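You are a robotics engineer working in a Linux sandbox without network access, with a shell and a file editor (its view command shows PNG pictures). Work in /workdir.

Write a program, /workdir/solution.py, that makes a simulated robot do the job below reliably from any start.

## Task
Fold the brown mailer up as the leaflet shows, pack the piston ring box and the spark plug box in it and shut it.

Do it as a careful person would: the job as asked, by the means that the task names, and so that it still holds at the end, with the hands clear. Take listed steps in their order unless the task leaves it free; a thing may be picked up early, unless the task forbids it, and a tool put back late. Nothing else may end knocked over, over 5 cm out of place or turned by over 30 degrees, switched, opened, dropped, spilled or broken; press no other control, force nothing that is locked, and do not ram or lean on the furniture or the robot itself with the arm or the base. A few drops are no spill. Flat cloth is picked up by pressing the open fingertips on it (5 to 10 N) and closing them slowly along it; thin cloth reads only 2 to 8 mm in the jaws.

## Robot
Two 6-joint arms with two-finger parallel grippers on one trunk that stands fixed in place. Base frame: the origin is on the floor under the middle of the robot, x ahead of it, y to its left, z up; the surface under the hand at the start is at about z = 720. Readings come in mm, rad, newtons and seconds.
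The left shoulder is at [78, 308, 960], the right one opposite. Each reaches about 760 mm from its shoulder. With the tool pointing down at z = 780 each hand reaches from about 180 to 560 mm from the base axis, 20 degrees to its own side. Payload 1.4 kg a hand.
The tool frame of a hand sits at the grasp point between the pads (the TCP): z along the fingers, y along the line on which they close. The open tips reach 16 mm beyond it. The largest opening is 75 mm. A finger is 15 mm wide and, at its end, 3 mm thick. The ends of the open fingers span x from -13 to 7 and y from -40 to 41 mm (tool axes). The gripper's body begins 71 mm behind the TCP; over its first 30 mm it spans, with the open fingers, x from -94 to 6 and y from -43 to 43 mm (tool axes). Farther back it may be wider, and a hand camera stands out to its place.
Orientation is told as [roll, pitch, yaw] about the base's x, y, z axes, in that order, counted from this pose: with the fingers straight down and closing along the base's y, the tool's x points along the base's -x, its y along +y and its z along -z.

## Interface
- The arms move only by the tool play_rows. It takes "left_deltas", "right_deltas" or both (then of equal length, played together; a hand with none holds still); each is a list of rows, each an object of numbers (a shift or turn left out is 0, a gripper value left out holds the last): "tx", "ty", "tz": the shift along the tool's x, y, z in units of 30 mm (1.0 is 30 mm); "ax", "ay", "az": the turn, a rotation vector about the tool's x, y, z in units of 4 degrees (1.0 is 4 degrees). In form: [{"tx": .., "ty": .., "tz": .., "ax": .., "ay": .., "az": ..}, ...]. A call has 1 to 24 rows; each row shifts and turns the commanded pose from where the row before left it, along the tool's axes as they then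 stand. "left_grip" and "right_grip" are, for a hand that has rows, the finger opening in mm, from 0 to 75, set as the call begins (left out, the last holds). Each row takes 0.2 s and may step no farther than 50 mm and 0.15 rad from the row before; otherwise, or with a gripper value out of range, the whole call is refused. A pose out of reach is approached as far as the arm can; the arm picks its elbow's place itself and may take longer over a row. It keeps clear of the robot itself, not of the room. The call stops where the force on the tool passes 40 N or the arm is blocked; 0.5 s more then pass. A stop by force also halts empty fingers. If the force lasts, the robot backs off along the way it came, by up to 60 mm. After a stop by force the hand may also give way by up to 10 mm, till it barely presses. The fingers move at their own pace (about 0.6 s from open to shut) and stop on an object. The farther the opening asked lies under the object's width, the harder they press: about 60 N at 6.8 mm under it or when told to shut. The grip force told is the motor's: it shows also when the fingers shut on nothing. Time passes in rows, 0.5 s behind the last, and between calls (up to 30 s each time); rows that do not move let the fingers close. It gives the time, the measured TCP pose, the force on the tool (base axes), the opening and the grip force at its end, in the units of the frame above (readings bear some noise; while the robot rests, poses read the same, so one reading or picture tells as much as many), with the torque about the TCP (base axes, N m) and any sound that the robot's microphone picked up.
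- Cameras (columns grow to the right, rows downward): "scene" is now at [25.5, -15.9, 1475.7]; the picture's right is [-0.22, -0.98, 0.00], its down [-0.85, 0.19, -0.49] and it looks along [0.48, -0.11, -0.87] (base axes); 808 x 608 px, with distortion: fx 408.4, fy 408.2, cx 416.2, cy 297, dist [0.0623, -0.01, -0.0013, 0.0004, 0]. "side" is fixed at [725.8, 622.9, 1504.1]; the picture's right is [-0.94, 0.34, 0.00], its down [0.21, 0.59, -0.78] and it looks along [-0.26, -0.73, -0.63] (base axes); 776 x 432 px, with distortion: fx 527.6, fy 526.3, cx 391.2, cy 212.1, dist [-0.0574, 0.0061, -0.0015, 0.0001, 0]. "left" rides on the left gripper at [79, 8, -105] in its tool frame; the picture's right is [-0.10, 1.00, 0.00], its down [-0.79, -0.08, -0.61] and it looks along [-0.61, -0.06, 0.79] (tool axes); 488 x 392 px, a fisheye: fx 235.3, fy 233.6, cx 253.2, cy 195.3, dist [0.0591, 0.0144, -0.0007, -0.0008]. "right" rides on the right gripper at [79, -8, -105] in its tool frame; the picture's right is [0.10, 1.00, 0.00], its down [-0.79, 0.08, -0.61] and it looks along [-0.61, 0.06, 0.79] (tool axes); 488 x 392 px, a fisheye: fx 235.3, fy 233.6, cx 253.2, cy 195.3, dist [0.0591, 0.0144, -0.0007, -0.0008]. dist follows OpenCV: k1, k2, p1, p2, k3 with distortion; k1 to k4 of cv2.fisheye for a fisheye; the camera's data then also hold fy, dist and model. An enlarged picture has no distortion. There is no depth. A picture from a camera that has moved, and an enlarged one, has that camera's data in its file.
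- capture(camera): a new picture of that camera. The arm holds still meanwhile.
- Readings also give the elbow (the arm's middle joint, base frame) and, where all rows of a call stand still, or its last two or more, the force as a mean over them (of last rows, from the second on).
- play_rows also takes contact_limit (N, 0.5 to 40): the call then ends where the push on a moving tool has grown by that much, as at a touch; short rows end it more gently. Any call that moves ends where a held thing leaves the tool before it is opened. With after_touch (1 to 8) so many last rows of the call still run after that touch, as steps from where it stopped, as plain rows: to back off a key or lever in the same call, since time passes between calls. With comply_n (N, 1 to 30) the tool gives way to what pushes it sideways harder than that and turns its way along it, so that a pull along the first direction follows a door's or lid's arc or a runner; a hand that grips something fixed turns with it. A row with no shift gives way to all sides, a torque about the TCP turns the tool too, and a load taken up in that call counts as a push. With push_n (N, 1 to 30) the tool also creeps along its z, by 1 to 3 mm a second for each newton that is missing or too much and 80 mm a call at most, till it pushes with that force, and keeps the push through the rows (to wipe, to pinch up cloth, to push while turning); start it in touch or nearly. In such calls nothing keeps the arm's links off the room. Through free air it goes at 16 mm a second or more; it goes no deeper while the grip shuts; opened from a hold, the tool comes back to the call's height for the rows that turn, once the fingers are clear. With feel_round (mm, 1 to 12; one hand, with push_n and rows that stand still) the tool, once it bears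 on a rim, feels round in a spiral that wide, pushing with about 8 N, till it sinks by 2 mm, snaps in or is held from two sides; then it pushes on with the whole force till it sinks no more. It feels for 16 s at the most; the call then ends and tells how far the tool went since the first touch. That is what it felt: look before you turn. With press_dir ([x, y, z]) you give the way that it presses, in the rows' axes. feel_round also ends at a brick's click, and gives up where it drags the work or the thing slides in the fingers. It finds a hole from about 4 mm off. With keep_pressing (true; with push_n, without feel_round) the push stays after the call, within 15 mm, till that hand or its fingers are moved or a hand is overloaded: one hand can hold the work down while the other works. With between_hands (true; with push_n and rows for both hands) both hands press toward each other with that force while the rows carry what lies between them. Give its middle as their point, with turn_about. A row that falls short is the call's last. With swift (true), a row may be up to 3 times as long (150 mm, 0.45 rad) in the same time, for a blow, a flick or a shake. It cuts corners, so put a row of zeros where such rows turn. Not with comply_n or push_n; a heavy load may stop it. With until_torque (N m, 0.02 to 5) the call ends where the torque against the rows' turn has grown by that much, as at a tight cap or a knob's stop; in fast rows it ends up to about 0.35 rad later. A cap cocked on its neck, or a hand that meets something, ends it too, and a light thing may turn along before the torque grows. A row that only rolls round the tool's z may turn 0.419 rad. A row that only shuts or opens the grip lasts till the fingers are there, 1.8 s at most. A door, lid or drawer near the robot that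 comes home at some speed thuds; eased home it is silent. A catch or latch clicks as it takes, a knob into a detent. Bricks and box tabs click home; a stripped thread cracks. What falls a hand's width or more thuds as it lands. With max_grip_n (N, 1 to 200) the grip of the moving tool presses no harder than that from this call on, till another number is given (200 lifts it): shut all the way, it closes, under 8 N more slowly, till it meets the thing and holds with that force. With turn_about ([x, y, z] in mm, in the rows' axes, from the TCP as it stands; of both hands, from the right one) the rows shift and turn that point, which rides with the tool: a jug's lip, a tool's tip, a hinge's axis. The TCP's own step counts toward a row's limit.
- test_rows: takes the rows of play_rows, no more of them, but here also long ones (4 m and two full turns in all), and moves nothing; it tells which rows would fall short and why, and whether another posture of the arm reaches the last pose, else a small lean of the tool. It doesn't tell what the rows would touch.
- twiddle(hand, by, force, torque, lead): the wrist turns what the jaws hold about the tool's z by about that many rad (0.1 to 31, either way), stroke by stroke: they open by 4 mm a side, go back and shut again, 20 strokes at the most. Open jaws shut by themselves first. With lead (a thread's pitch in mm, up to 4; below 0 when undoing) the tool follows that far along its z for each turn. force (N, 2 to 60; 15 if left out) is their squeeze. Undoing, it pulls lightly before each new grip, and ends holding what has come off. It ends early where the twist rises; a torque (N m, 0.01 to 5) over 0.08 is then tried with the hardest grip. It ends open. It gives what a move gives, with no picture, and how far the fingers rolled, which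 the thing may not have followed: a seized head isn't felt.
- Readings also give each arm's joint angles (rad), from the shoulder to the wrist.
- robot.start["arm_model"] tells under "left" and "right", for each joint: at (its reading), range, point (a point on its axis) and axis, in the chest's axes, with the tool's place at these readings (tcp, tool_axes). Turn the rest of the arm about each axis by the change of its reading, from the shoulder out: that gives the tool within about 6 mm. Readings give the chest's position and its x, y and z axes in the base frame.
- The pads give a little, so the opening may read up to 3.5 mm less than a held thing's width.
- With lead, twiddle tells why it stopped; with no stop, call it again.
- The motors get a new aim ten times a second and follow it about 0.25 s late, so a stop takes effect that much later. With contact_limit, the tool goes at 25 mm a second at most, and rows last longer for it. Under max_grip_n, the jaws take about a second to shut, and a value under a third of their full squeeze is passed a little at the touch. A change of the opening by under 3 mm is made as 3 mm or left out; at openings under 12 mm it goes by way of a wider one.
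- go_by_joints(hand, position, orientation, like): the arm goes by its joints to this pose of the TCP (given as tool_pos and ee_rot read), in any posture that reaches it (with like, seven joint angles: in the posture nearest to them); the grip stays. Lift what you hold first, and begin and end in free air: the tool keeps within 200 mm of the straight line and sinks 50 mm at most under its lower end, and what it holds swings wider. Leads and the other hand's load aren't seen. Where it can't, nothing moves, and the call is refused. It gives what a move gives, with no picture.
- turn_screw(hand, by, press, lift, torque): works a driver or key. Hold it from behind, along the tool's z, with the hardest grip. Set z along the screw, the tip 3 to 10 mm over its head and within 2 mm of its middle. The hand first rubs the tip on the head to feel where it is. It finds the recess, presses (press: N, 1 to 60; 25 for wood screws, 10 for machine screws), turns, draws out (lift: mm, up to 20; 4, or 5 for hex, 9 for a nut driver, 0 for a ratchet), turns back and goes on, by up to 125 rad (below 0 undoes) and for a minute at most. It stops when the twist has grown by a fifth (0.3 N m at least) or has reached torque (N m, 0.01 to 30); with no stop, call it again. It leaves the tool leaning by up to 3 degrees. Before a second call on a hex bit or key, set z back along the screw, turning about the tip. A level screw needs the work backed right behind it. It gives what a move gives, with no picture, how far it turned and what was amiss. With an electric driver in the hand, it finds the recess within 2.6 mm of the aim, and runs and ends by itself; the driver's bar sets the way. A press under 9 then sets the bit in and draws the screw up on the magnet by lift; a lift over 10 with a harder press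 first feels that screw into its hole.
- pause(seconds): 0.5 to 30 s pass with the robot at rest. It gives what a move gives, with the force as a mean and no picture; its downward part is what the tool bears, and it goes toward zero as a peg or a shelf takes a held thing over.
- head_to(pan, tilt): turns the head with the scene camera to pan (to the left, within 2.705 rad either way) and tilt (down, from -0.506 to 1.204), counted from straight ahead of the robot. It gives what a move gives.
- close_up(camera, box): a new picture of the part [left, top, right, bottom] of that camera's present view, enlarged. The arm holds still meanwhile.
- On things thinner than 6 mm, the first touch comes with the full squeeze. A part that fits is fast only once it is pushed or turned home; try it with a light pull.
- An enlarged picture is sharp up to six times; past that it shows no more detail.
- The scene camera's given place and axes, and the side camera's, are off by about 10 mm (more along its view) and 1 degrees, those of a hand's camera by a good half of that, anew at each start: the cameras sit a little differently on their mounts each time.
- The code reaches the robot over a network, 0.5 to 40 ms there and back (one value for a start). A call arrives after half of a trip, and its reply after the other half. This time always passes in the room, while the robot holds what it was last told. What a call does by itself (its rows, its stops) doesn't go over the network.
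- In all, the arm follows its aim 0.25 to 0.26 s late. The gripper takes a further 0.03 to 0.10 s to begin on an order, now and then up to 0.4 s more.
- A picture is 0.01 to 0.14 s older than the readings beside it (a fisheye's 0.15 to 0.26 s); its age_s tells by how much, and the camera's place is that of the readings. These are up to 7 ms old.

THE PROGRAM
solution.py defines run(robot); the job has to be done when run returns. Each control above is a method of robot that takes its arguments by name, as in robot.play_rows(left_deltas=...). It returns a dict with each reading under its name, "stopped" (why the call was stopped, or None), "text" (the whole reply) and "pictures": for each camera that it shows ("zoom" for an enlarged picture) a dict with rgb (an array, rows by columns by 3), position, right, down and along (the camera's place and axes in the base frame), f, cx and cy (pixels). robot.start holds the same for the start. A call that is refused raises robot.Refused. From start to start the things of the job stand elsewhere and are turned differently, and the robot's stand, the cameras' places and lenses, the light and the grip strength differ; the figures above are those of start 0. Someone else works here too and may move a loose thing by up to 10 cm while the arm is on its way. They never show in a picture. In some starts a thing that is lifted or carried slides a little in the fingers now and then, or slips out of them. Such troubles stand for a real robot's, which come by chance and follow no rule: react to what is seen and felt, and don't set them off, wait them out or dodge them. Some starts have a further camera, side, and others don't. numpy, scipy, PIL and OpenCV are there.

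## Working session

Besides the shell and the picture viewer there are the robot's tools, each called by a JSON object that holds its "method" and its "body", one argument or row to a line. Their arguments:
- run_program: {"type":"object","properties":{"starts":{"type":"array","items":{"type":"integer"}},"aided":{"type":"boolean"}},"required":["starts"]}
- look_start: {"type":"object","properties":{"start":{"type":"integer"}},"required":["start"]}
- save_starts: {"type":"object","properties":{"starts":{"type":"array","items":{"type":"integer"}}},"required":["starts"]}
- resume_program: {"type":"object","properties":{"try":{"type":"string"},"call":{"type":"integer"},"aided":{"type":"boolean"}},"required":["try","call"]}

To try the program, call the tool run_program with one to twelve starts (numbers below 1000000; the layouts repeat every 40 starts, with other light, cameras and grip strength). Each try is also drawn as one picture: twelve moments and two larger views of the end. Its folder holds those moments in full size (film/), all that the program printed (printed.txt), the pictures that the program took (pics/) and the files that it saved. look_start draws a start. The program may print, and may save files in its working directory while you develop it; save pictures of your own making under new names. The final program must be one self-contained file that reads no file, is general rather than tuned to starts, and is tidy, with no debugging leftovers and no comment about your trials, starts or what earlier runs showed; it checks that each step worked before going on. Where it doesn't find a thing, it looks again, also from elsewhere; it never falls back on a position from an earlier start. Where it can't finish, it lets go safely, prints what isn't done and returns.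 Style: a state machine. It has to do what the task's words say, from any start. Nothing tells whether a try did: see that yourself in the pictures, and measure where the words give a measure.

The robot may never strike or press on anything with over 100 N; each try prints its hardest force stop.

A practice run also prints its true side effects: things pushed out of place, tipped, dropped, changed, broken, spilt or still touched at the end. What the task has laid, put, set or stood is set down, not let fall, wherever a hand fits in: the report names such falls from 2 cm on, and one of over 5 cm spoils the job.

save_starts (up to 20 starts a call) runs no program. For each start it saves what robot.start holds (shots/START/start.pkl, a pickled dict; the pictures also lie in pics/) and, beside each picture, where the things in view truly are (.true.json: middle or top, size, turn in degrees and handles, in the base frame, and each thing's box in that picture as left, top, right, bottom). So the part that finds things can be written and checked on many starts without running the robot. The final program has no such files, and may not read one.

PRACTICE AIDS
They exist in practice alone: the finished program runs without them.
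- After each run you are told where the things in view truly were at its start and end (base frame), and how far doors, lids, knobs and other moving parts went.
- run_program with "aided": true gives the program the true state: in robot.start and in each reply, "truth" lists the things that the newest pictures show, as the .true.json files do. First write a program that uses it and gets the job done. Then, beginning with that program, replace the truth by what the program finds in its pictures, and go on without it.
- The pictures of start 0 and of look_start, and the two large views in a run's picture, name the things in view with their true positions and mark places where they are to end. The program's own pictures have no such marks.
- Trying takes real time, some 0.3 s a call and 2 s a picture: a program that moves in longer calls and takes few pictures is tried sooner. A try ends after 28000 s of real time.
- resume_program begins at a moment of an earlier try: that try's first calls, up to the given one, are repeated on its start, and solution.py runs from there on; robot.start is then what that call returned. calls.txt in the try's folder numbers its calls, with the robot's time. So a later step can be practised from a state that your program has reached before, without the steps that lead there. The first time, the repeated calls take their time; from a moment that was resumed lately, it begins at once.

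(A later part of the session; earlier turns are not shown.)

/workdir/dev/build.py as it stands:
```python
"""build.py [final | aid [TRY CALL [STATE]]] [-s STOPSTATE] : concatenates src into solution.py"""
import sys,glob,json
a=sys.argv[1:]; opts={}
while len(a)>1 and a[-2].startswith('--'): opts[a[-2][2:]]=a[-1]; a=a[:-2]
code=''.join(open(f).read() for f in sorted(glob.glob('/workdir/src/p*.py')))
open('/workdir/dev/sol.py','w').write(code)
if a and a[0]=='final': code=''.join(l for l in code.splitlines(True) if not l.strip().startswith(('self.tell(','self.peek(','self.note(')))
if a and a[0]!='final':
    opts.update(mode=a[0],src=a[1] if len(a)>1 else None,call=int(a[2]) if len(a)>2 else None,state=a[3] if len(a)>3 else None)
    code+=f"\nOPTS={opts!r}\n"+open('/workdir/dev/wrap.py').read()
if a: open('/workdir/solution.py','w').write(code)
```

View /workdir/runs/087_start42/film.png

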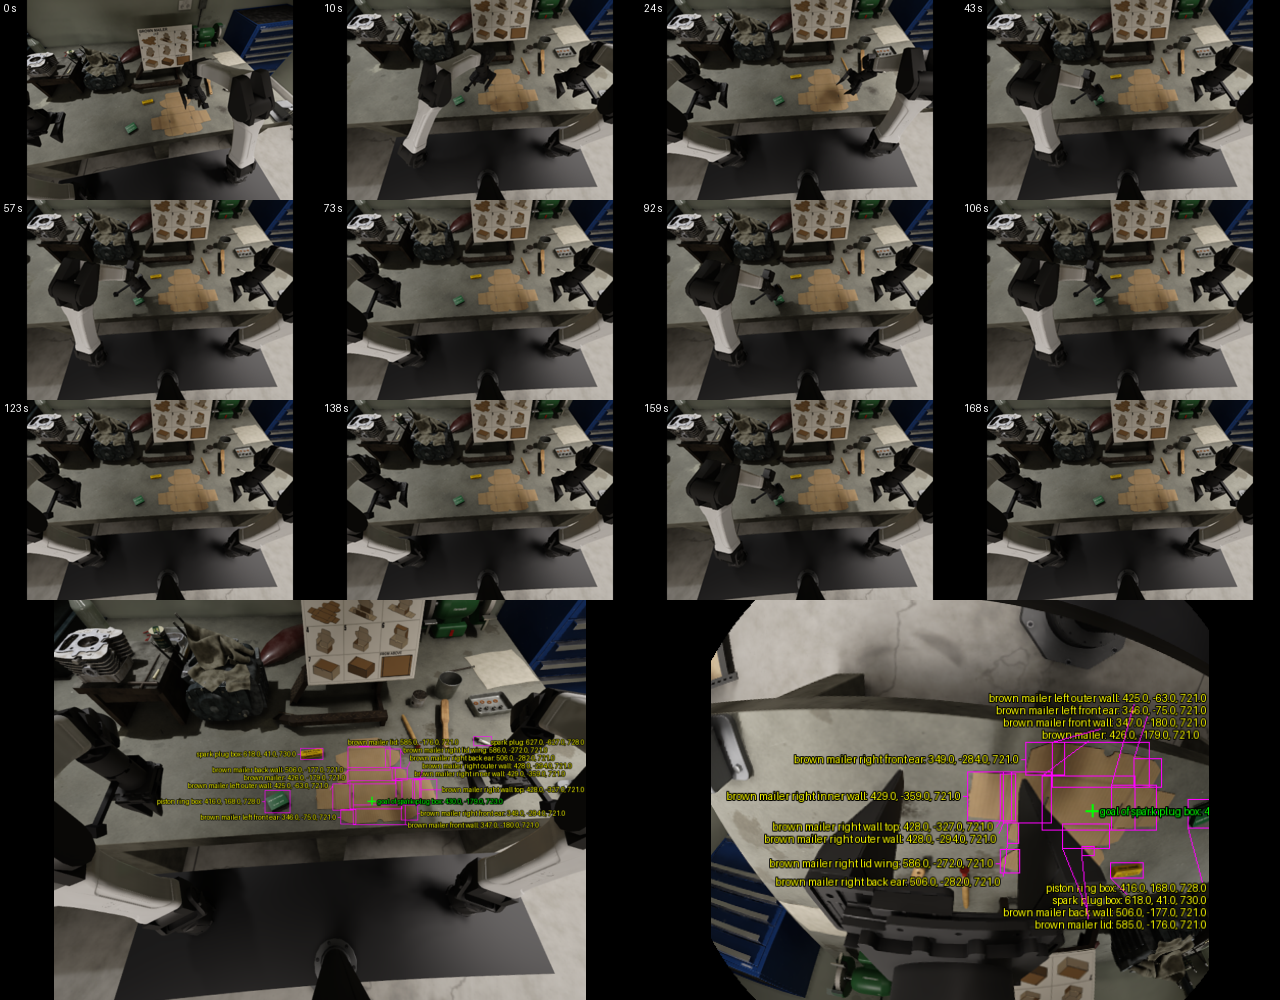

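```bash
cd /workdir; python3 - <<'EOF'
import cv2,numpy as np
d='runs/087_start42/pics/'
ims=[cv2.imread(d+n+'.png') for n in('000_left','009_left','012_left','029_left','000_right','017_right')]
cv2.imwrite('view/a.png',np.vstack([np.hstack(ims[:3]),np.hstack(ims[3:])]))
EOF
python3 dev/build.py aid --stop drag --patience 2; cat src/p3_sight.py
```

```text
# ------------------------------------------------------------------ pictures

@dataclass
class Camera:
    """A pinhole (enlarged pictures) or a fisheye (the hands' own pictures)."""
    picture: dict
    position: np.ndarray
    axes: np.ndarray

    @classmethod
    def of(cls, picture):
        return cls(picture, vec(*picture["position"]), np.transpose([picture[key] for key in ("right", "down", "along")]))

    def carried(self, shift, turned):
        return Camera(self.picture, turned @ self.position + shift, turned @ self.axes)

    def seen_from(self, origin, axes):
        return self.carried(-axes.T @ origin, axes.T)

    def adjusted(self, change):
        return Camera(self.picture, self.position + change[:3], about(change[3:], 1) @ self.axes)

    def project(self, points):
        lens, local = self.picture, (points - self.position) @ self.axes
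        if lens.get("model") == "fisheye":
            radius = np.linalg.norm(local[..., :2], axis=-1) + 1e-9
            angle = np.arctan2(radius, local[..., 2])
            scale = angle * np.polyval([*lens["dist"][::-1], 1], angle ** 2) / radius
        else:
            scale = 1 / np.maximum(local[..., 2], 1)
        return local[..., :2] * scale[..., None] * (lens["f"], lens.get("fy", lens["f"])) + (lens["cx"], lens["cy"])

    def sees(self, points):
        pixels, size = self.project(points), vec(*self.picture["rgb"].shape[1::-1])
        return (abs(pixels - size / 2) < size / 2 - 5).all(-1) & (unit(points - self.position) @ self.axes[:, 2] > 0.42)

    def across(self, points, tangents, outward):
        """For points of edges: their pixels, the edges' normals there, and how a shift moves them along those."""
        pixels = self.project(points)
        slopes = np.stack([self.project(points + 0.1 * axis) - pixels for axis in (X, Y, Z)], -1) * 10
        normals = unit(np.einsum("nij,nj->ni", slopes, tangents)[:, ::-1] * (1, -1))
        gains = np.einsum("ni,nij->nj", normals, slopes)
        signs = np.sign((gains * outward).sum(1))[:, None]
        return pixels, normals * signs, gains * signs


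def sample(image, pixels):
    if not pixels.size:
        return np.zeros(pixels.shape[:-1] + image.shape[2:], np.float32)
    return cv2.remap(image, pixels.astype(np.float32), None, cv2.INTER_LINEAR, borderMode=cv2.BORDER_REPLICATE)


def profiles(image, pixels, normals, offsets):
    return sample(image, pixels[:, None] + normals[:, None] * offsets[:, None])


def smooth(picture):
    return cv2.GaussianBlur(picture["rgb"].astype(np.float32), (0, 0), 0.7)


def colour_cast(picture):
    """What grey looks like to a camera; most of the room is grey."""
    pixels = smooth(picture)[::4, ::4].reshape(-1, 3)
    pixels = pixels[pixels.min(1) > np.percentile(pixels.min(1), 55)]
    return np.median(pixels / pixels.mean(1, keepdims=True), axis=0).astype(np.float32)


def best_offsets(strengths, slopes, offsets, spreads):
    """Along each normal the likeliest edge: where its slope is steepest, and its strength."""
    rows, last = np.arange(len(strengths)), len(offsets) - 2
    best = np.clip((strengths * np.exp(-0.5 * (offsets / spreads[:, None]) ** 2)).argmax(1), 1, last)
    found = strengths[rows, best]
    for _ in range(4):
        best = np.clip(best + np.argmax([slopes[rows, best + step] for step in (-1, 0, 1)], axis=0) - 1, 1, last)
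    before, peak, after = (slopes[rows, best + step] for step in (-1, 0, 1))
    misses = offsets[best] + 0.25 * np.clip((before - after) / np.minimum(before - 2 * peak + after, -1e-6), -2, 2)
    return misses, np.maximum(found, strengths[rows, best])


def robust_step(jacobian, misses, weights, scales, prior, away):
    """The change that best explains the misses, given a prior `away` from here; and its information matrix."""
    change = np.zeros(len(away))
    for grace in (3, 1.7, 1, 1):
        trust = weights / scales ** 2 / (1 + ((misses - jacobian @ change) / (grace * scales)) ** 2) ** 2
        information = jacobian.T @ (jacobian * trust[:, None]) + prior
        change = np.linalg.solve(information, jacobian.T @ (trust * misses) + prior @ away)
    return change, information


def finger_outline():
    """Points and tangents of the open fingers' outline as their own camera sees it, and its outward side."""
    outline = np.array([(6, 22.6, -48), (6, 15.1, -30), (6, 7.55, -12), (6, 4.66, 4), (6, 2.57, 15.5), (6, 0, 15.5),
                        (-5.5, 0, 15.5), (-19, 0, 0), (-28.8, 0, -15), (-38.8, 0, -30), (-45.8, 0, -40)]) + 38.2 * Y
    points = np.vstack([start + (end - start) * (np.arange(count)[:, None] + 0.5) / count
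                        for start, end, count in zip(outline, outline[1:], (6, 6, 6, 5, 2, 3, 6, 6, 6, 3))])
    tangents = np.repeat(unit(np.diff(outline, axis=0)), (6, 6, 6, 5, 2, 3, 6, 6, 6, 3), axis=0)
    return np.vstack([points, points * (1, -1, 1)]), np.vstack([tangents, tangents * (-1, 1, -1)])


def fit_mount(camera):
    """Corrects a hand camera's place in its tool's frame by the dark outline of the open fingers."""
    points, tangents = finger_outline()
    grey, change = smooth(camera.picture).mean(2), np.zeros(6)
    for spread in (16, 12, 7, 4, 3, 3):
        now = camera.adjusted(change)
        pixels, normals, gains = now.across(points, tangents, np.cross(points - now.position, tangents))
        offsets = np.arange(-spread, spread + 0.1, 0.5)
        rises = profiles(grey, pixels, normals, offsets + 1) - profiles(grey, pixels, normals, offsets - 1)
        misses, rises = best_offsets(rises, rises, offsets, np.full(len(points), spread))
        jacobian = -np.c_[gains, np.radians(np.cross(points - now.position, gains))]
        prior = np.diag(np.repeat([4.0, 0.45], 3) ** -2)
        change += robust_step(jacobian, misses, (rises > 10) / 3, max(0.7, spread / 4), prior, -change)[0]
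    return camera.adjusted(change), np.mean((abs(misses) < 0.7) & (rises > 10))


# ------------------------------------------------------------------ seeing the mailer

def blank_edges():
    """Points along the cuts and folds: their panel, their place and outward normal, and the panel beyond a fold."""
    found = []
    loops = [(index, panel.outline, 1) for index, panel in enumerate(PANELS.values())] + [(0, slot, -1) for slot in SLOTS]
    for index, outline, facing in loops:
        ends = np.roll(outline, -1, 0)
        winding = facing * np.sign((outline * ends[:, ::-1] * (1, -1)).sum())
        for start, end in zip(outline, ends):
            count = max(1, int(np.linalg.norm(end - start) / 4.5))
            normal = winding * unit(end - start)[::-1] * (1, -1)
            for point in start + (end - start) * (np.arange(count)[:, None] + 0.5) / count:
                beyond = panel_at(point + normal)
                if beyond < 0 and not ("inner" in NAMES[index] and abs(point[1]) < 12):
                    found += [(index, *point, face * CARD / 2, *normal, 0, -1) for face in (1, -1)]
                elif beyond >= 0 and PANELS[NAMES[beyond]].parent == NAMES[index]:
                    found.append((index, *point, 0, *normal, 0, beyond))
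    found = np.array(found)
    return found[:, 0].astype(int), found[:, 1:4], found[:, 4:7], found[:, 7].astype(int)


EDGE_PANELS, EDGE_POINTS, EDGE_NORMALS, EDGE_BEYOND = blank_edges()


def lineage(name):
    return [name, *lineage(PANELS[name].parent)] if name else []


CARRIES = np.array([[hinge in lineage(name) for hinge in NAMES[1:]] for name in NAMES])

# The unknowns: the head camera's error, the mailer's place and hinges, and the arms' lasting and passing errors.
HEAD, PLACE, HINGES = slice(0, 6), slice(6, 9), slice(9, 25)
ZEROS = {"left": slice(25, 31), "right": slice(31, 37)}
SLACK = {"left": slice(37, 43), "right": slice(43, 49)}
SLACK_SPREAD = vec(0.25, 0.3, 0.35, 0.45, 0.45, 0.55)


def hinge_index(name):
    return HINGES.start + NAMES.index(name) - 1


def mailer_of(state):
    x, y, yaw = state[PLACE]
    return Mailer(vec(x, y, BENCH), yaw, dict(zip(NAMES[1:], state[HINGES])))


def arm_error(state, name):
    return np.radians(state[ZEROS[name]] + state[SLACK[name]])


class Shape:
    """The mailer's panels in the base frame."""

    def __init__(self, mailer):
        frames = panel_frames(mailer.angles).values()
        self.axes = mailer.axes @ np.array([axes for axes, _ in frames])
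        self.origins = mailer.to_base(np.array([shift for _, shift in frames]))

    def hits(self, eye, points):
        """For each panel and point, how far beyond the point the ray from the eye meets the panel."""
        start = np.einsum("ki,kij->kj", eye - self.origins, self.axes)[:, None]
        rays = unit(points - eye) @ self.axes
        lengths = -start[..., 2] / (rays[..., 2] + 1e-9)
        met = panel_at(start[..., :2] + lengths[..., None] * rays[..., :2]) == np.arange(len(NAMES))[:, None]
        return np.where(met & (lengths > 0), lengths - np.linalg.norm(points - eye, axis=1), np.inf)


def screened(eye, points, balls):
    """Which points are hidden by a ball."""
    rays, centres = unit(points - eye), balls[:, :3] - eye
    along = np.clip(rays @ centres.T, 0, np.linalg.norm(points - eye, axis=1)[:, None])
    return ((centres ** 2).sum(1) - 2 * along * (rays @ centres.T) + along ** 2 < balls[:, 3] ** 2).any(1)


@dataclass
class Edges:
    """Points where a picture should show an edge of the card."""
    panels: np.ndarray
    points: np.ndarray
    pixels: np.ndarray
    normals: np.ndarray
    gains: np.ndarray
    free: np.ndarray        # no card lies behind the edge
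    dark: np.ndarray        # beyond the edge comes a gap or the dark flutes of a cut
    weights: np.ndarray


class View:
    """One picture, from the head (without `arm`) or from a hand, and what the robot hides in it."""

    def __init__(self, camera, cast, balls, arm=None):
        self.given, self.balls, self.arm = camera, balls, arm
        self.joints = arm and arm.joints() - arm.offset
        self.colours = smooth(camera.picture) / cast
        self.tones = np.dstack([np.maximum(self.colours[..., 0] - self.colours[..., 2], 0), self.colours[..., 0]])

    def camera(self, state):
        if not self.arm:
            return self.given.adjusted(state[HEAD])
        return self.given.carried(*links(self.arm.name, self.joints + arm_error(state, self.arm.name))[:2])

    def edges(self, state, among=slice(None)):
        camera, shape = self.camera(state), Shape(mailer_of(state))
        panels, flat, beyond = EDGE_PANELS[among], EDGE_POINTS[among], EDGE_BEYOND[among]
        axes = shape.axes[panels]
        points = np.einsum("nij,nj->ni", axes, flat) + shape.origins[panels]
        normals, onward = (np.einsum("nij,nj->ni", shape.axes[owners], EDGE_NORMALS[among]) for owners in (panels, beyond))
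        faces, tangents = axes[..., 2] * np.sign(flat[:, 2:]), np.cross(normals, axes[..., 2])
        to_eye = unit(camera.position - points)
        sideways = unit(np.cross(tangents, to_eye))

        def dot(first, second):
            return (first * second).sum(1)

        fold, face_seen, cut_seen = beyond >= 0, dot(faces, to_eye) > 0, dot(normals, to_eye) > 0
        outward = sideways * np.sign(dot(sideways, np.where((face_seen | fold)[:, None], normals, -faces)))[:, None]
        points = points + outward * fold[:, None] * CARD / 2
        band = abs(dot(faces, outward)) * CARD * cut_seen
        keep = np.flatnonzero(np.where(fold, dot(onward, outward) < -0.05, face_seen | cut_seen) & camera.sees(points)
                              & (abs(dot(tangents, to_eye)) < 0.97))
        own = np.arange(len(NAMES))[:, None]
        own = (own == panels[keep]) | (own == beyond[keep])
        inner = shape.hits(camera.position, (points - 2.5 * outward)[keep])
        outer = shape.hits(camera.position, (points + 2.0 * outward)[keep])
        near, far = (np.isinf(shape.hits(camera.position, (points + (by + band)[:, None] * outward)[keep]).min(0)) for by in (1, 6))
        pixels, normals, gains = camera.across(points[keep], tangents[keep], outward[keep])
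        scale = np.linalg.norm(gains, axis=1)
        free, dark = near & far, near | ((band[keep] * scale > 1.2) & (abs(EDGE_NORMALS[among][keep, 1]) > 0.6))
        good = (np.isfinite(inner.min(0)) & (np.where(own, np.inf, np.minimum(inner, outer)).min(0) > -2)
                & (dark | (face_seen | fold)[keep]) & ~screened(camera.position, points[keep], self.balls))
        weights = np.clip(scale * np.sqrt(1 - dot(tangents, to_eye)[keep] ** 2), 0, 1) * (0.3 + 0.4 * dark + 0.3 * free)
        pixels = pixels + 0.6 * normals * free[:, None]
        return Edges(*(values[good] for values in (panels[keep], points[keep], pixels, normals, gains, free, dark, weights)))

    def strengths(self, edges, reach):
        """How much the picture looks like each edge at offsets along its normal; about 1 where it does."""
        offsets = np.arange(-np.ceil(reach) - 3, np.ceil(reach) + 3.1, 0.5)
        along = edges.normals[:, ::-1] * (1.5, -1.5)
        both = sum(profiles(self.tones, edges.pixels + by * along, edges.normals, offsets) for by in (-1, 0, 1)) / 3
        free = edges.free[:, None]
        tone = np.where(free, both[..., 0], both[..., 1])
        level, drops = np.maximum(tone[:, :-12], tone[:, 2:-10]) + 8, tone[:, 4:-8] - tone[:, 8:-4]
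        drops = np.where(edges.dark[:, None], np.maximum(drops, 0), abs(drops))
        bare = np.clip(1.8 - 3 * tone[:, 12:] / level, 0, 1)
        on_card = np.clip(8 * both[:, :-12, 0] / (both[:, :-12, 1] + 10) - 0.7, 0, 1)
        return drops / level * np.where(free, 2.2 * bare, 3.5) * on_card, drops, offsets[6:-6]

    def agreement(self, edges, reach=1):
        return np.minimum(self.strengths(edges, reach)[0].max(1), 1)

    def score(self, state, among=slice(None), reach=1):
        edges = self.edges(state, among)
        return edges.weights @ (self.agreement(edges, reach) - 0.4)

    def jacobian(self, state, edges):
        """How far each unknown moves each edge along its normal in the picture."""
        def turning(axes, pivots):
            return np.radians(np.einsum("nki,ki->nk", np.cross(edges.points[:, None] - pivots, edges.gains[:, None]), axes))

        mailer, jacobian = mailer_of(state), np.zeros((len(edges.points), len(state)))
        shape, hinges = Shape(mailer), list(PANELS.values())[1:]
        axes, pivots = (np.einsum("kij,kj->ki", shape.axes[1:], [getattr(hinge, key) for hinge in hinges]) for key in ("axis", "pivot"))
        jacobian[:, HINGES] = turning(axes, pivots + shape.origins[1:]) * CARRIES[edges.panels]
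        jacobian[:, PLACE] = np.c_[edges.gains[:, :2], turning(Z[None], mailer.centre[None])]
        if self.arm:
            name = self.arm.name
            pivots, axes = links(name, self.joints + arm_error(state, name))[2:]
            jacobian[:, ZEROS[name]] = jacobian[:, SLACK[name]] = -turning(axes, pivots)
        else:
            jacobian[:, HEAD] = -np.c_[edges.gains, turning(np.eye(3), np.tile(self.camera(state).position, (3, 1)))]
        return jacobian


class Belief:
    """A Kalman filter over the unknowns, corrected by the mailer's edges in pictures."""

    def __init__(self):
        self.state = np.zeros(49)
        zeros = vec(1.2, 1.2, 1.5, 2.5, 2.5, 2.5)
        spreads = np.r_[np.full(3, 7), np.full(3, 0.7), np.full(3, 10), np.full(16, 0.5), zeros, zeros, SLACK_SPREAD, SLACK_SPREAD]
        self.covariance = np.diag(spreads ** 2)

    def spread(self, index):
        return np.sqrt(self.covariance.diagonal()[index])

    def expect(self, index, value, spread):
        """Forgets what was known of some unknowns."""
        self.state[index] = value
        self.covariance[index] = self.covariance[:, index] = 0
        self.loosen(index, spread)

    def loosen(self, index, spread):
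        index = np.arange(len(self.state))[index]
        self.covariance[index, index] += np.square(spread)

    def refine(self, view, state, doubts):
        """Draws the model's edges to the picture's, searching as far as the shares `doubts` of the prior allow."""
        prior = np.linalg.inv(self.covariance)
        for doubt in doubts:
            edges = view.edges(state)
            jacobian = view.jacobian(state, edges)
            spreads = np.clip(doubt * np.sqrt(((jacobian @ self.covariance) * jacobian).sum(1)), 1.5, 20)
            misses, strengths = best_offsets(*view.strengths(edges, 2 * spreads.max(initial=1)), spreads)
            weights = edges.weights * np.clip(2 * strengths - 0.5, 0, 1) * (abs(misses) < 2.5 * spreads) / 6
            change, information = robust_step(jacobian, misses, weights, spreads / 2, prior, self.state - state)
            state = state + change
        return state, information

    def scan(self, view, state):
        """Tries each doubtful hinge through its range, from the floor outward."""
        state = state.copy()
        for column, name in enumerate(NAMES[1:]):
            index, among = hinge_index(name), CARRIES[EDGE_PANELS, column] | (EDGE_BEYOND == column + 1)
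            spread = self.spread(index)
            if spread < 3:
                continue
            lever = np.hypot(*np.ptp(EDGE_POINTS[among, :2] * abs(np.cross(PANELS[name].axis, Z))[:2], axis=0))
            angles = self.state[index] + steps(-3 * spread, 3 * spread, 150 / lever)
            merits = []
            for state[index] in angles:
                merits.append(view.score(state, among, 2) / 2 - 0.5 * ((state[index] - self.state[index]) / spread) ** 2)
            state[index] = angles[np.argmax(merits)]
        return state

    def fit(self, view, state=None):
        """The best explanation of a picture, its information matrix, and the share of the edges that agree."""
        def merit(found):
            away = found[0] - self.state
            return view.score(found[0]) / 2 - 0.5 * away @ np.linalg.solve(self.covariance, away)

        best = self.refine(view, self.state if state is None else state, (1.5, 1, 0.6, 0.3, 0.1, 0, 0))
        for _ in range(2):
            scanned = self.scan(view, best[0])
            if abs(scanned - best[0]).max() < 3:
                break
            best = max(best, self.refine(view, scanned, (0.2, 0.1, 0, 0)), key=merit)
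        edges = view.edges(best[0])
        return *best, edges.weights @ (view.agreement(edges) > 0.5) / (edges.weights.sum() + 10)

    def accept(self, state, information):
        self.state, self.covariance = state, np.linalg.inv(information)

    def search(self, view):
        """Looks for the mailer, folded as believed, all over the bench; the best places first."""
        camera, cell = view.camera(self.state), 4
        grid = bench_grid(cell)
        red, green, blue = np.moveaxis(sample(view.colours, camera.project(grid)), -1, 0)
        brown = (red - blue) / (red + green + blue + 25)
        known = camera.sees(grid) & ~screened(camera.position, grid.reshape(-1, 3), view.balls).reshape(brown.shape)
        card = (np.clip((brown - 0.075) * 30, -1, 1) * known).astype(np.float32)
        patch = np.stack(np.meshgrid(*[np.arange(-300, 301, cell)] * 2, 0), -1)[:, :, 0]
        believed, found = mailer_of(self.state), []
        for yaw in range(-180, 180, 5):
            shape = Shape(replace(believed, yaw=yaw))
            inner = np.isfinite(shape.hits(camera.position, (patch + believed.centre).reshape(-1, 3)).min(0))
            inner = inner.reshape(patch.shape[:2]).astype(np.float32)
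            matches = cv2.filter2D(card, -1, 2 * inner - cv2.dilate(inner, np.ones((11, 11))), borderType=cv2.BORDER_CONSTANT)
            found.append((matches.max(), *grid.reshape(-1, 3)[matches.argmax(), :2], yaw))
        return [vec(*place[1:]) for place in sorted(found, reverse=True)[:3]]


# ------------------------------------------------------------------ seeing the boxes and the bench

def cuboid_edges():
    """For the twelve edges of a unit cube: five points on each, and the normals of the two faces that meet there."""
    normals = np.array([(first * np.eye(3)[axis - 1], second * np.eye(3)[axis - 2], np.eye(3)[axis])
                        for axis, first, second in product(range(3), (1, -1), (1, -1))])
    points = (normals[:, None, 0] + normals[:, None, 1]) / 2 + normals[:, None, 2] * np.linspace(-0.4, 0.4, 5)[:, None]
    return points, normals[:, :2]


CUBE_POINTS, CUBE_FACES = cuboid_edges()
BLEED = 0.8         # pixels by which a box's colour spreads beyond its outline


def tint(colours, parcel):
    """How surely colours are a box's own, from 0 to 1."""
    red, green, blue = np.moveaxis(colours / (colours.sum(-1, keepdims=True) + 25), -1, 0)
    return np.clip((green - red - 0.03) * 20 if parcel.green else (np.minimum(red, green) - blue - 0.13) * 15, 0, 1)


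def parcel_scores(view, camera, parcel, places, width):
    """How well a box's outline fits the picture at each place (x, y, z, yaw), looking `width` pixels to both sides."""
    centres, axes = places[:, :3], Rotation.from_euler("z", places[:, 3:], True).as_matrix()
    points = np.einsum("hij,epj->hepi", axes, CUBE_POINTS * parcel.size) + centres[:, None, None]
    faces = (np.einsum("hij,efj,hei->hef", axes, CUBE_FACES, camera.position - points[:, :, 2]) > 0).sum(2)[..., None]
    pixels = camera.project(points)
    normals = unit(pixels[:, :, 3:4] - pixels[:, :, 1:2])[..., ::-1] * (1, -1)
    normals = normals * np.sign(((pixels - camera.project(centres)[:, None, None]) * normals).sum(-1, keepdims=True))
    inner, outer = (sample(view.colours, (pixels + by * normals).reshape(len(places), -1, 2)).reshape(*pixels.shape[:3], 3)
                    for by in (BLEED - width, BLEED + width))
    contrast = np.tanh(np.linalg.norm(inner - outer, axis=-1) / (0.4 * np.maximum(inner, outer).sum(-1) + 20) * 2)
    seen = ~screened(camera.position, points[:, :, 2].reshape(-1, 3), view.balls).reshape(faces.shape) & camera.sees(points)
    lengths = np.linalg.norm(pixels[:, :, 4] - pixels[:, :, 0], axis=-1)[..., None] * (faces > 0)
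    fits = np.where(faces == 1, contrast + tint(inner, parcel) - 1.5 * tint(outer, parcel), 0.6 * contrast)
    return (fits * seen * lengths).sum((1, 2)) / (5 * lengths.sum((1, 2)))


def fit_parcel(view, camera, parcel, reach, twist=90):
    """The box at the best place within `reach` and `twist` of where it is believed to be, and how well it fits there.

    A hand's camera is near enough to tell by the box's size how high it lies, too.
    """
    place, ray = vec(*parcel.centre, parcel.yaw), parcel.centre - camera.position
    scale, moves = camera.picture["f"] / np.linalg.norm(ray), np.eye(4)
    moves[2, :3] = ray / ray[2] * bool(view.arm)
    for span, step, rise, swing, notch in ((reach, 4, 6, twist, 10), (4, 1.5, 6, 10, 3.5), (1.5, 0.5, 2, 3, 1)):
        shifts, rises = steps(-span, span, step), steps(-rise, rise, 1.5 * step) if view.arm else [0]
        places = place + np.array(list(product(shifts, shifts, rises, steps(-swing, swing, notch)))) @ moves
        scores = parcel_scores(view, camera, parcel, places, max(1.3, 0.8 * step * scale))
        place = places[scores.argmax()]
    return replace(parcel, centre=place[:3], yaw=place[3]), scores.max()


def bench_grid(cell, height=0.0):
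    return np.stack(np.meshgrid(np.arange(-150, 1050, cell), np.arange(-800, 600, cell), BENCH + height), -1)[:, :, 0]


def search_parcel(view, camera, parcel):
    """The best fit of a box among the patches of its colour on the bench."""
    grid = bench_grid(2, parcel.size[2] / 2)
    own = (tint(sample(view.colours, camera.project(grid)), parcel) > 0.5) & camera.sees(grid) & (grid[..., 0] < 900)
    count, _, sizes, middles = cv2.connectedComponentsWithStats(cv2.dilate(own.astype(np.uint8), np.ones((5, 5))))
    patches = sorted(range(1, count), key=lambda patch: -sizes[patch, cv2.CC_STAT_AREA])[:4]
    fits = [fit_parcel(view, camera, replace(parcel, centre=grid[int(middles[patch, 1]), int(middles[patch, 0])]), 28)
            for patch in patches if sizes[patch, cv2.CC_STAT_AREA] > 60]
    return max(fits, key=lambda fit: fit[1], default=(parcel, 0))


def find_bench_edge(view, camera, on_bench):
    """The bench's front edge as (inward normal, offset): the innermost long line before the things on the bench."""
    light, lines = np.log(view.colours.sum(2) + 20), []
    for angle in np.arange(-65, 20, 0.5):
        normal, along = heading(angle), heading(angle + 90)
        nearest = (on_bench @ normal).min()
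        offsets = np.arange(nearest - 300, nearest - 10, 2.0)
        points = offsets[:, None, None] * normal + (on_bench[0] @ along + np.arange(-700, 700, 12))[:, None] * along + BENCH * Z
        seen = camera.sees(points) & (points[..., 0] > 225)
        profile = sample(light, camera.project(points))
        rises = np.clip((profile[4:] - profile[:-4]) / 0.15, -1, 1) * seen[2:-2]
        scores = rises.sum(1) / (seen[2:-2].sum(1) + 15)
        lines.append((scores.max(), normal, offsets[2:-2][np.flatnonzero(scores >= scores.max() - 0.3 * abs(scores.max()))[-1]] - 2))
    return max(lines, key=lambda line: line[0])
```

View /workdir/view/a.png

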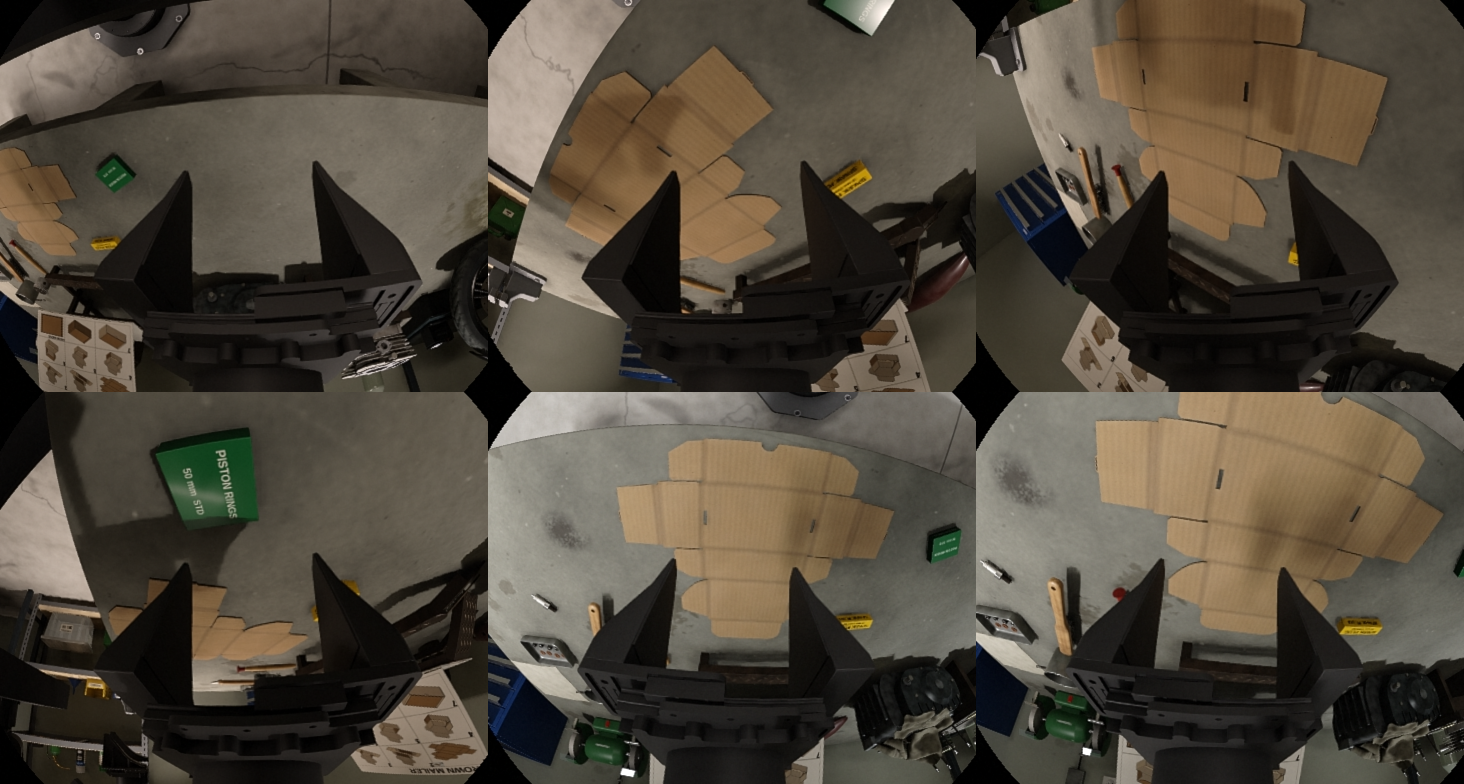

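{"method": "run_program", "body": {
  "starts": [42,67],
  "aided": true
}}

```text
start 42: the program ran to its end; ended at 93 s after 59 calls; force stops 0; side effects: none; picture: runs/088_start42/film.png
truly, at the start (base frame, mm): brown mailer middle [426.0, -179.0, 721.0], turned -89.0 degrees; piston ring box middle [416.0, 168.0, 728.0], turned -63.0 degrees; brown mailer inside top [430.0, -179.0, 723.0], turned -89.0 degrees; spark plug box middle [618.0, 41.0, 730.0], turned -83.0 degrees; brown mailer front wall middle [347.0, -180.0, 721.0], turned to 0.0 degrees (shut 90.0, open 0.0); brown mailer right front ear middle [349.0, -284.0, 721.0], turned to -0.0 degrees (shut 90.0, open 0.0); brown mailer right outer wall middle [428.0, -294.0, 721.0], turned to -0.0 degrees (shut 90.0, open 0.0); brown mailer right wall top middle [428.0, -327.0, 721.0], turned to -0.0 degrees (shut 90.0, open 0.0); brown mailer back wall middle [506.0, -177.0, 721.0], turned to -0.0 degrees (shut 90.0, open 0.0); brown mailer right back ear middle [506.0, -282.0, 721.0], turned to 0.0 degrees (shut 90.0, open 0.0); brown mailer left front ear middle [346.0, -75.0, 721.0], turned to -0.0 degrees (shut 90.0, open 0.0); brown mailer right inner wall middle [429.0, -359.0, 721.0], turned to -0.0 degrees (shut 90.0, open 0.0); brown mailer left outer wall middle [425.0, -63.0, 721.0], turned to -0.0 degrees (shut 90.0, open 0.0); brown mailer left back ear middle [503.0, -73.0, 721.0], turned to 0.0 degrees (shut 90.0, open 0.0); brown mailer left wall top middle [424.0, -30.0, 721.0], turned to -0.0 degrees (shut 90.0, open 0.0); brown mailer lid middle [585.0, -176.0, 721.0], turned to -0.0 degrees (shut 90.0, open 0.0)
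truly, at the end (base frame, mm): brown mailer middle [426.0, -179.0, 721.0], turned -89.0 degrees; piston ring box middle [416.0, 168.0, 728.0], turned -63.0 degrees; brown mailer inside top [430.0, -179.0, 723.0], turned -89.0 degrees; spark plug box middle [618.0, 41.0, 730.0], turned -83.0 degrees; brown mailer right front ear middle [349.0, -284.0, 721.0], turned to -0.0 degrees (shut 90.0, open 0.0); brown mailer right inner wall middle [429.0, -359.0, 721.0], turned to -0.0 degrees (shut 90.0, open 0.0); brown mailer right wall top middle [428.0, -327.0, 721.0], turned to -0.0 degrees (shut 90.0, open 0.0); brown mailer right outer wall middle [428.0, -294.0, 721.0], turned to -0.0 degrees (shut 90.0, open 0.0); brown mailer front wall middle [347.0, -180.0, 721.0], turned to 0.0 degrees (shut 90.0, open 0.0); brown mailer right back ear middle [506.0, -282.0, 721.0], turned to 0.0 degrees (shut 90.0, open 0.0); brown mailer back wall middle [506.0, -177.0, 721.0], turned to -0.0 degrees (shut 90.0, open 0.0); brown mailer right lid wing middle [586.0, -272.0, 721.0], turned to 0.0 degrees (shut 90.0, open 0.0); brown mailer left front ear middle [346.0, -75.0, 721.0], turned to -0.0 degrees (shut 90.0, open 0.0); brown mailer left outer wall middle [425.0, -63.0, 721.0], turned to -0.0 degrees (shut 90.0, open 0.0); brown mailer lid middle [585.0, -176.0, 721.0], turned to -0.0 degrees (shut 90.0, open 0.0); brown mailer left back ear middle [503.0, -73.0, 721.0], turned to 0.0 degrees (shut 90.0, open 0.0)
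truly, parts that move: brown mailer front wall turns from 90 (shut) to 0 (open) degrees: 0 at the start, 0 to 0 on the way, 0 at the end; brown mailer right front ear turns from 90 (shut) to 0 (open) degrees: -0 at the start, -0 to -0 on the way, -0 at the end; brown mailer right outer wall turns from 90 (shut) to 0 (open) degrees: -0 at the start, -0 to -0 on the way, -0 at the end; brown mailer right wall top turns from 90 (shut) to 0 (open) degrees: -0 at the start, -0 to -0 on the way, -0 at the end; brown mailer back wall turns from 90 (shut) to 0 (open) degrees: -0 at the start, -0 to -0 on the way, -0 at the end; brown mailer right back ear turns from 90 (shut) to 0 (open) degrees: 0 at the start, 0 to 0 on the way, 0 at the end; brown mailer left front ear turns from 90 (shut) to 0 (open) degrees: -0 at the start, -0 to -0 on the way, -0 at the end; brown mailer right inner wall turns from 90 (shut) to 0 (open) degrees: -0 at the start, -0 to -0 on the way, -0 at the end
== [0] find 02:38:22 t=0 cpu=1
[5] LOOK 0.94 box 426,-179,0 -89 t0 | 
[6] LOOK 0.97 box 426,-179,0 -89 t0 | 
[8] sight l 0.09 corr [-2.7  0.  -1.4]
[9] LOOK 0.93 box 426,-179,0 -89 t0 | 
[9] sight l 0.08 corr [-2.6 -0.3 -1.6]
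[11] sight l 0.04 corr [3.2 2.6 1.8]
[12] LOOK 0.95 box 426,-179,0 -89 t0 | 
[12] sight l 0.03 corr [2.8 1.2 0.4]
[15] sight r 0.91 corr [ 4.7 39.4 12. ]
edge -0.5 315 target [400.  10. 720.] [(array([429., 160., 728.]), -63), (array([630.,  34., 730.]), -83)]
== [23] park 02:38:54 t=29 cpu=8
[25] sight l 0.10 corr [2.4 7.3 4.3]
   [25] parcel from hand 0.72 [-26.2  26.5  11.3] 0.0
   [28] gripped l goal [-369.2  -29.9   17.4] miss [0.4 2.4 2.8] F [ 0.5 -0.1 -0.5] gap 0.0 0.1
[28] Setback in park: the piston ring box is not in the fingers
== [28] recover 02:39:04 t=44 cpu=9
[35] LOOK 0.97 box 426,-179,0 -89 t0 | 
edge -0.5 315 target [400.  10. 720.] [(array([428., 160., 728.]), -62), (array([630.,  34., 730.]), -83)]
== [37] park 02:39:13 t=53 cpu=11
[39] sight l 0.17 corr [-0.9  0.1 -0.3]
   [39] parcel from hand 0.3 [-26.8  23.2   8. ] 13.333333333333343
[39] Setback in park: the piston ring box is not where it was
== [39] recover 02:39:17 t=58 cpu=12
[46] LOOK 0.97 box 426,-179,0 -89 t0 | 
== [48] park 02:39:26 t=69 cpu=13
[50] sight l 0.17 corr [-0.3 -0.5 -0.3]
   [50] parcel from hand 0.72 [-27.1  24.1   6.7] 1.3333333333333428
   [53] gripped l goal [-367.   -30.7   12.7] miss [0.9 1.1 0.5] F [ 0.1 -0.1  0.4] gap 0.0 0.1
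[53] Setback in park: the piston ring box is not in the fingers
Not done: back wall, front wall, left ears, right ears, right side, left side, pack, tuck flap, first wing, second wing, shut
END 59 park 02:39:41 cpu=15

start 67: the program ran to its end; ended at 90 s after 54 calls; force stops 0; side effects: none; picture: runs/088_start67/film.png
truly, at the start (base frame, mm): brown mailer middle [390.0, -79.0, 721.0], turned -153.0 degrees; piston ring box middle [425.0, 147.0, 728.0], turned 74.0 degrees; brown mailer inside top [392.0, -83.0, 723.0], turned -153.0 degrees; spark plug box middle [317.0, 111.0, 730.0], turned -105.0 degrees; brown mailer right back ear middle [333.0, -197.0, 721.0], turned to 0.0 degrees (shut 90.0, open 0.0); brown mailer left front ear middle [447.0, 39.0, 721.0], turned to -0.0 degrees (shut 90.0, open 0.0); brown mailer right outer wall middle [287.0, -132.0, 721.0], turned to -0.0 degrees (shut 90.0, open 0.0); brown mailer back wall middle [426.0, -150.0, 721.0], turned to -0.0 degrees (shut 90.0, open 0.0); brown mailer front wall middle [353.0, -8.0, 721.0], turned to 0.0 degrees (shut 90.0, open 0.0); brown mailer right wall top middle [258.0, -147.0, 721.0], turned to -0.0 degrees (shut 90.0, open 0.0); brown mailer right lid wing middle [377.0, -264.0, 721.0], turned to 0.0 degrees (shut 90.0, open 0.0); brown mailer lid middle [462.0, -220.0, 721.0], turned to -0.0 degrees (shut 90.0, open 0.0); brown mailer right inner wall middle [229.0, -162.0, 721.0], turned to -0.0 degrees (shut 90.0, open 0.0); brown mailer right front ear middle [261.0, -57.0, 721.0], turned to -0.0 degrees (shut 90.0, open 0.0); brown mailer left outer wall middle [492.0, -26.0, 721.0], turned to -0.0 degrees (shut 90.0, open 0.0); brown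 mailer left wall top middle [522.0, -11.0, 721.0], turned to -0.0 degrees (shut 90.0, open 0.0)
truly, at the end (base frame, mm): brown mailer middle [390.0, -79.0, 721.0], turned -153.0 degrees; piston ring box middle [637.0, 287.0, 728.0], turned 178.0 degrees; brown mailer inside top [392.0, -83.0, 723.0], turned -153.0 degrees; spark plug box middle [597.0, 375.0, 730.0], turned 8.0 degrees; lapping stick middle [314.0, -405.0, 729.0], turned -127.0 degrees; wire brush middle [226.0, -509.0, 740.0], turned -60.0 degrees; piston middle [382.0, -566.0, 743.0], turned -105.0 degrees; brown mailer right lid wing middle [377.0, -264.0, 721.0], turned to 0.0 degrees (shut 90.0, open 0.0); spark plug middle [71.0, -533.0, 728.0], turned -85.0 degrees; brown mailer right back ear middle [333.0, -197.0, 721.0], turned to 0.0 degrees (shut 90.0, open 0.0); steel rinsing cup middle [325.0, -693.0, 758.0], turned -135.0 degrees; brown mailer tuck flap middle [496.0, -286.0, 721.0], turned to -0.0 degrees (shut 90.0, open 0.0); brown mailer right inner wall middle [229.0, -162.0, 721.0], turned to -0.0 degrees (shut 90.0, open 0.0); brown mailer lid middle [462.0, -220.0, 721.0], turned to -0.0 degrees (shut 90.0, open 0.0); brown mailer right wall top middle [258.0, -147.0, 721.0], turned to -0.0 degrees (shut 90.0, open 0.0); leaflet middle [639.0, -441.0, 974.0], turned -135.0 degrees
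truly, parts that move: brown mailer right back ear turns from 90 (shut) to 0 (open) degrees: 0 at the start, 0 to 0 on the way, 0 at the end; brown mailer left front ear turns from 90 (shut) to 0 (open) degrees: -0 at the start, -0 to -0 on the way, -0 at the end; brown mailer right outer wall turns from 90 (shut) to 0 (open) degrees: -0 at the start, -0 to -0 on the way, -0 at the end; brown mailer back wall turns from 90 (shut) to 0 (open) degrees: -0 at the start, -0 to -0 on the way, -0 at the end; brown mailer front wall turns from 90 (shut) to 0 (open) degrees: 0 at the start, 0 to 0 on the way, 0 at the end; brown mailer right wall top turns from 90 (shut) to 0 (open) degrees: -0 at the start, -0 to -0 on the way, -0 at the end; brown mailer right lid wing turns from 90 (shut) to 0 (open) degrees: 0 at the start, 0 to 0 on the way, 0 at the end; brown mailer lid turns from 90 (shut) to 0 (open) degrees: -0 at the start, -0 to -0 on the way, -0 at the end
== [0] find 02:38:22 t=0 cpu=1
[5] LOOK 0.86 box 390,-79,0 -153 t0 | 
[6] LOOK 0.88 box 390,-79,0 -153 t0 | 
[8] sight l 0.93 corr [ 9.6  9.3 11.9]
[13] sight r 0.82 corr [-14.1   5.   12.5]
edge -44.0 113 target [400.  10. 720.] [(array([428., 147., 728.]), 74), (array([320., 109., 730.]), 76)]
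== [21] park 02:38:52 t=29 cpu=6
   [24] parcel from hand 1.57 [-0.8 -1.3  0. ] 0.0
   [29] gripped l goal [ -17.8 -198.1    6.1] miss [ 2.  -0.9 -2.5] F [ 0.7 -0.2  0.5] gap 23.2 13.1
   [33] down l goal [-391.3 -307.3    6.1] miss [-3.7  1.4  3.5] F [ 6.1 -2.3  3. ] gap 23.2 12.4
   [41] parcel from hand 1.37 [-1.3 -1.8  0. ] 0.0
   [44] gripped l goal [-129.9 -179.8    7. ] miss [ 0.3 -0.5 -0.1] F [0.1 0.3 2.7] gap 54.0 13.4
   [48] down l goal [-390.3 -205.1    7. ] miss [-4.1  2.8  3.7] F [0.4 0.7 0.7] gap 54.0 13.4
== [54] stop before drag 02:39:42 t=90 cpu=11
END 54 drag 02:39:42 cpu=11
```

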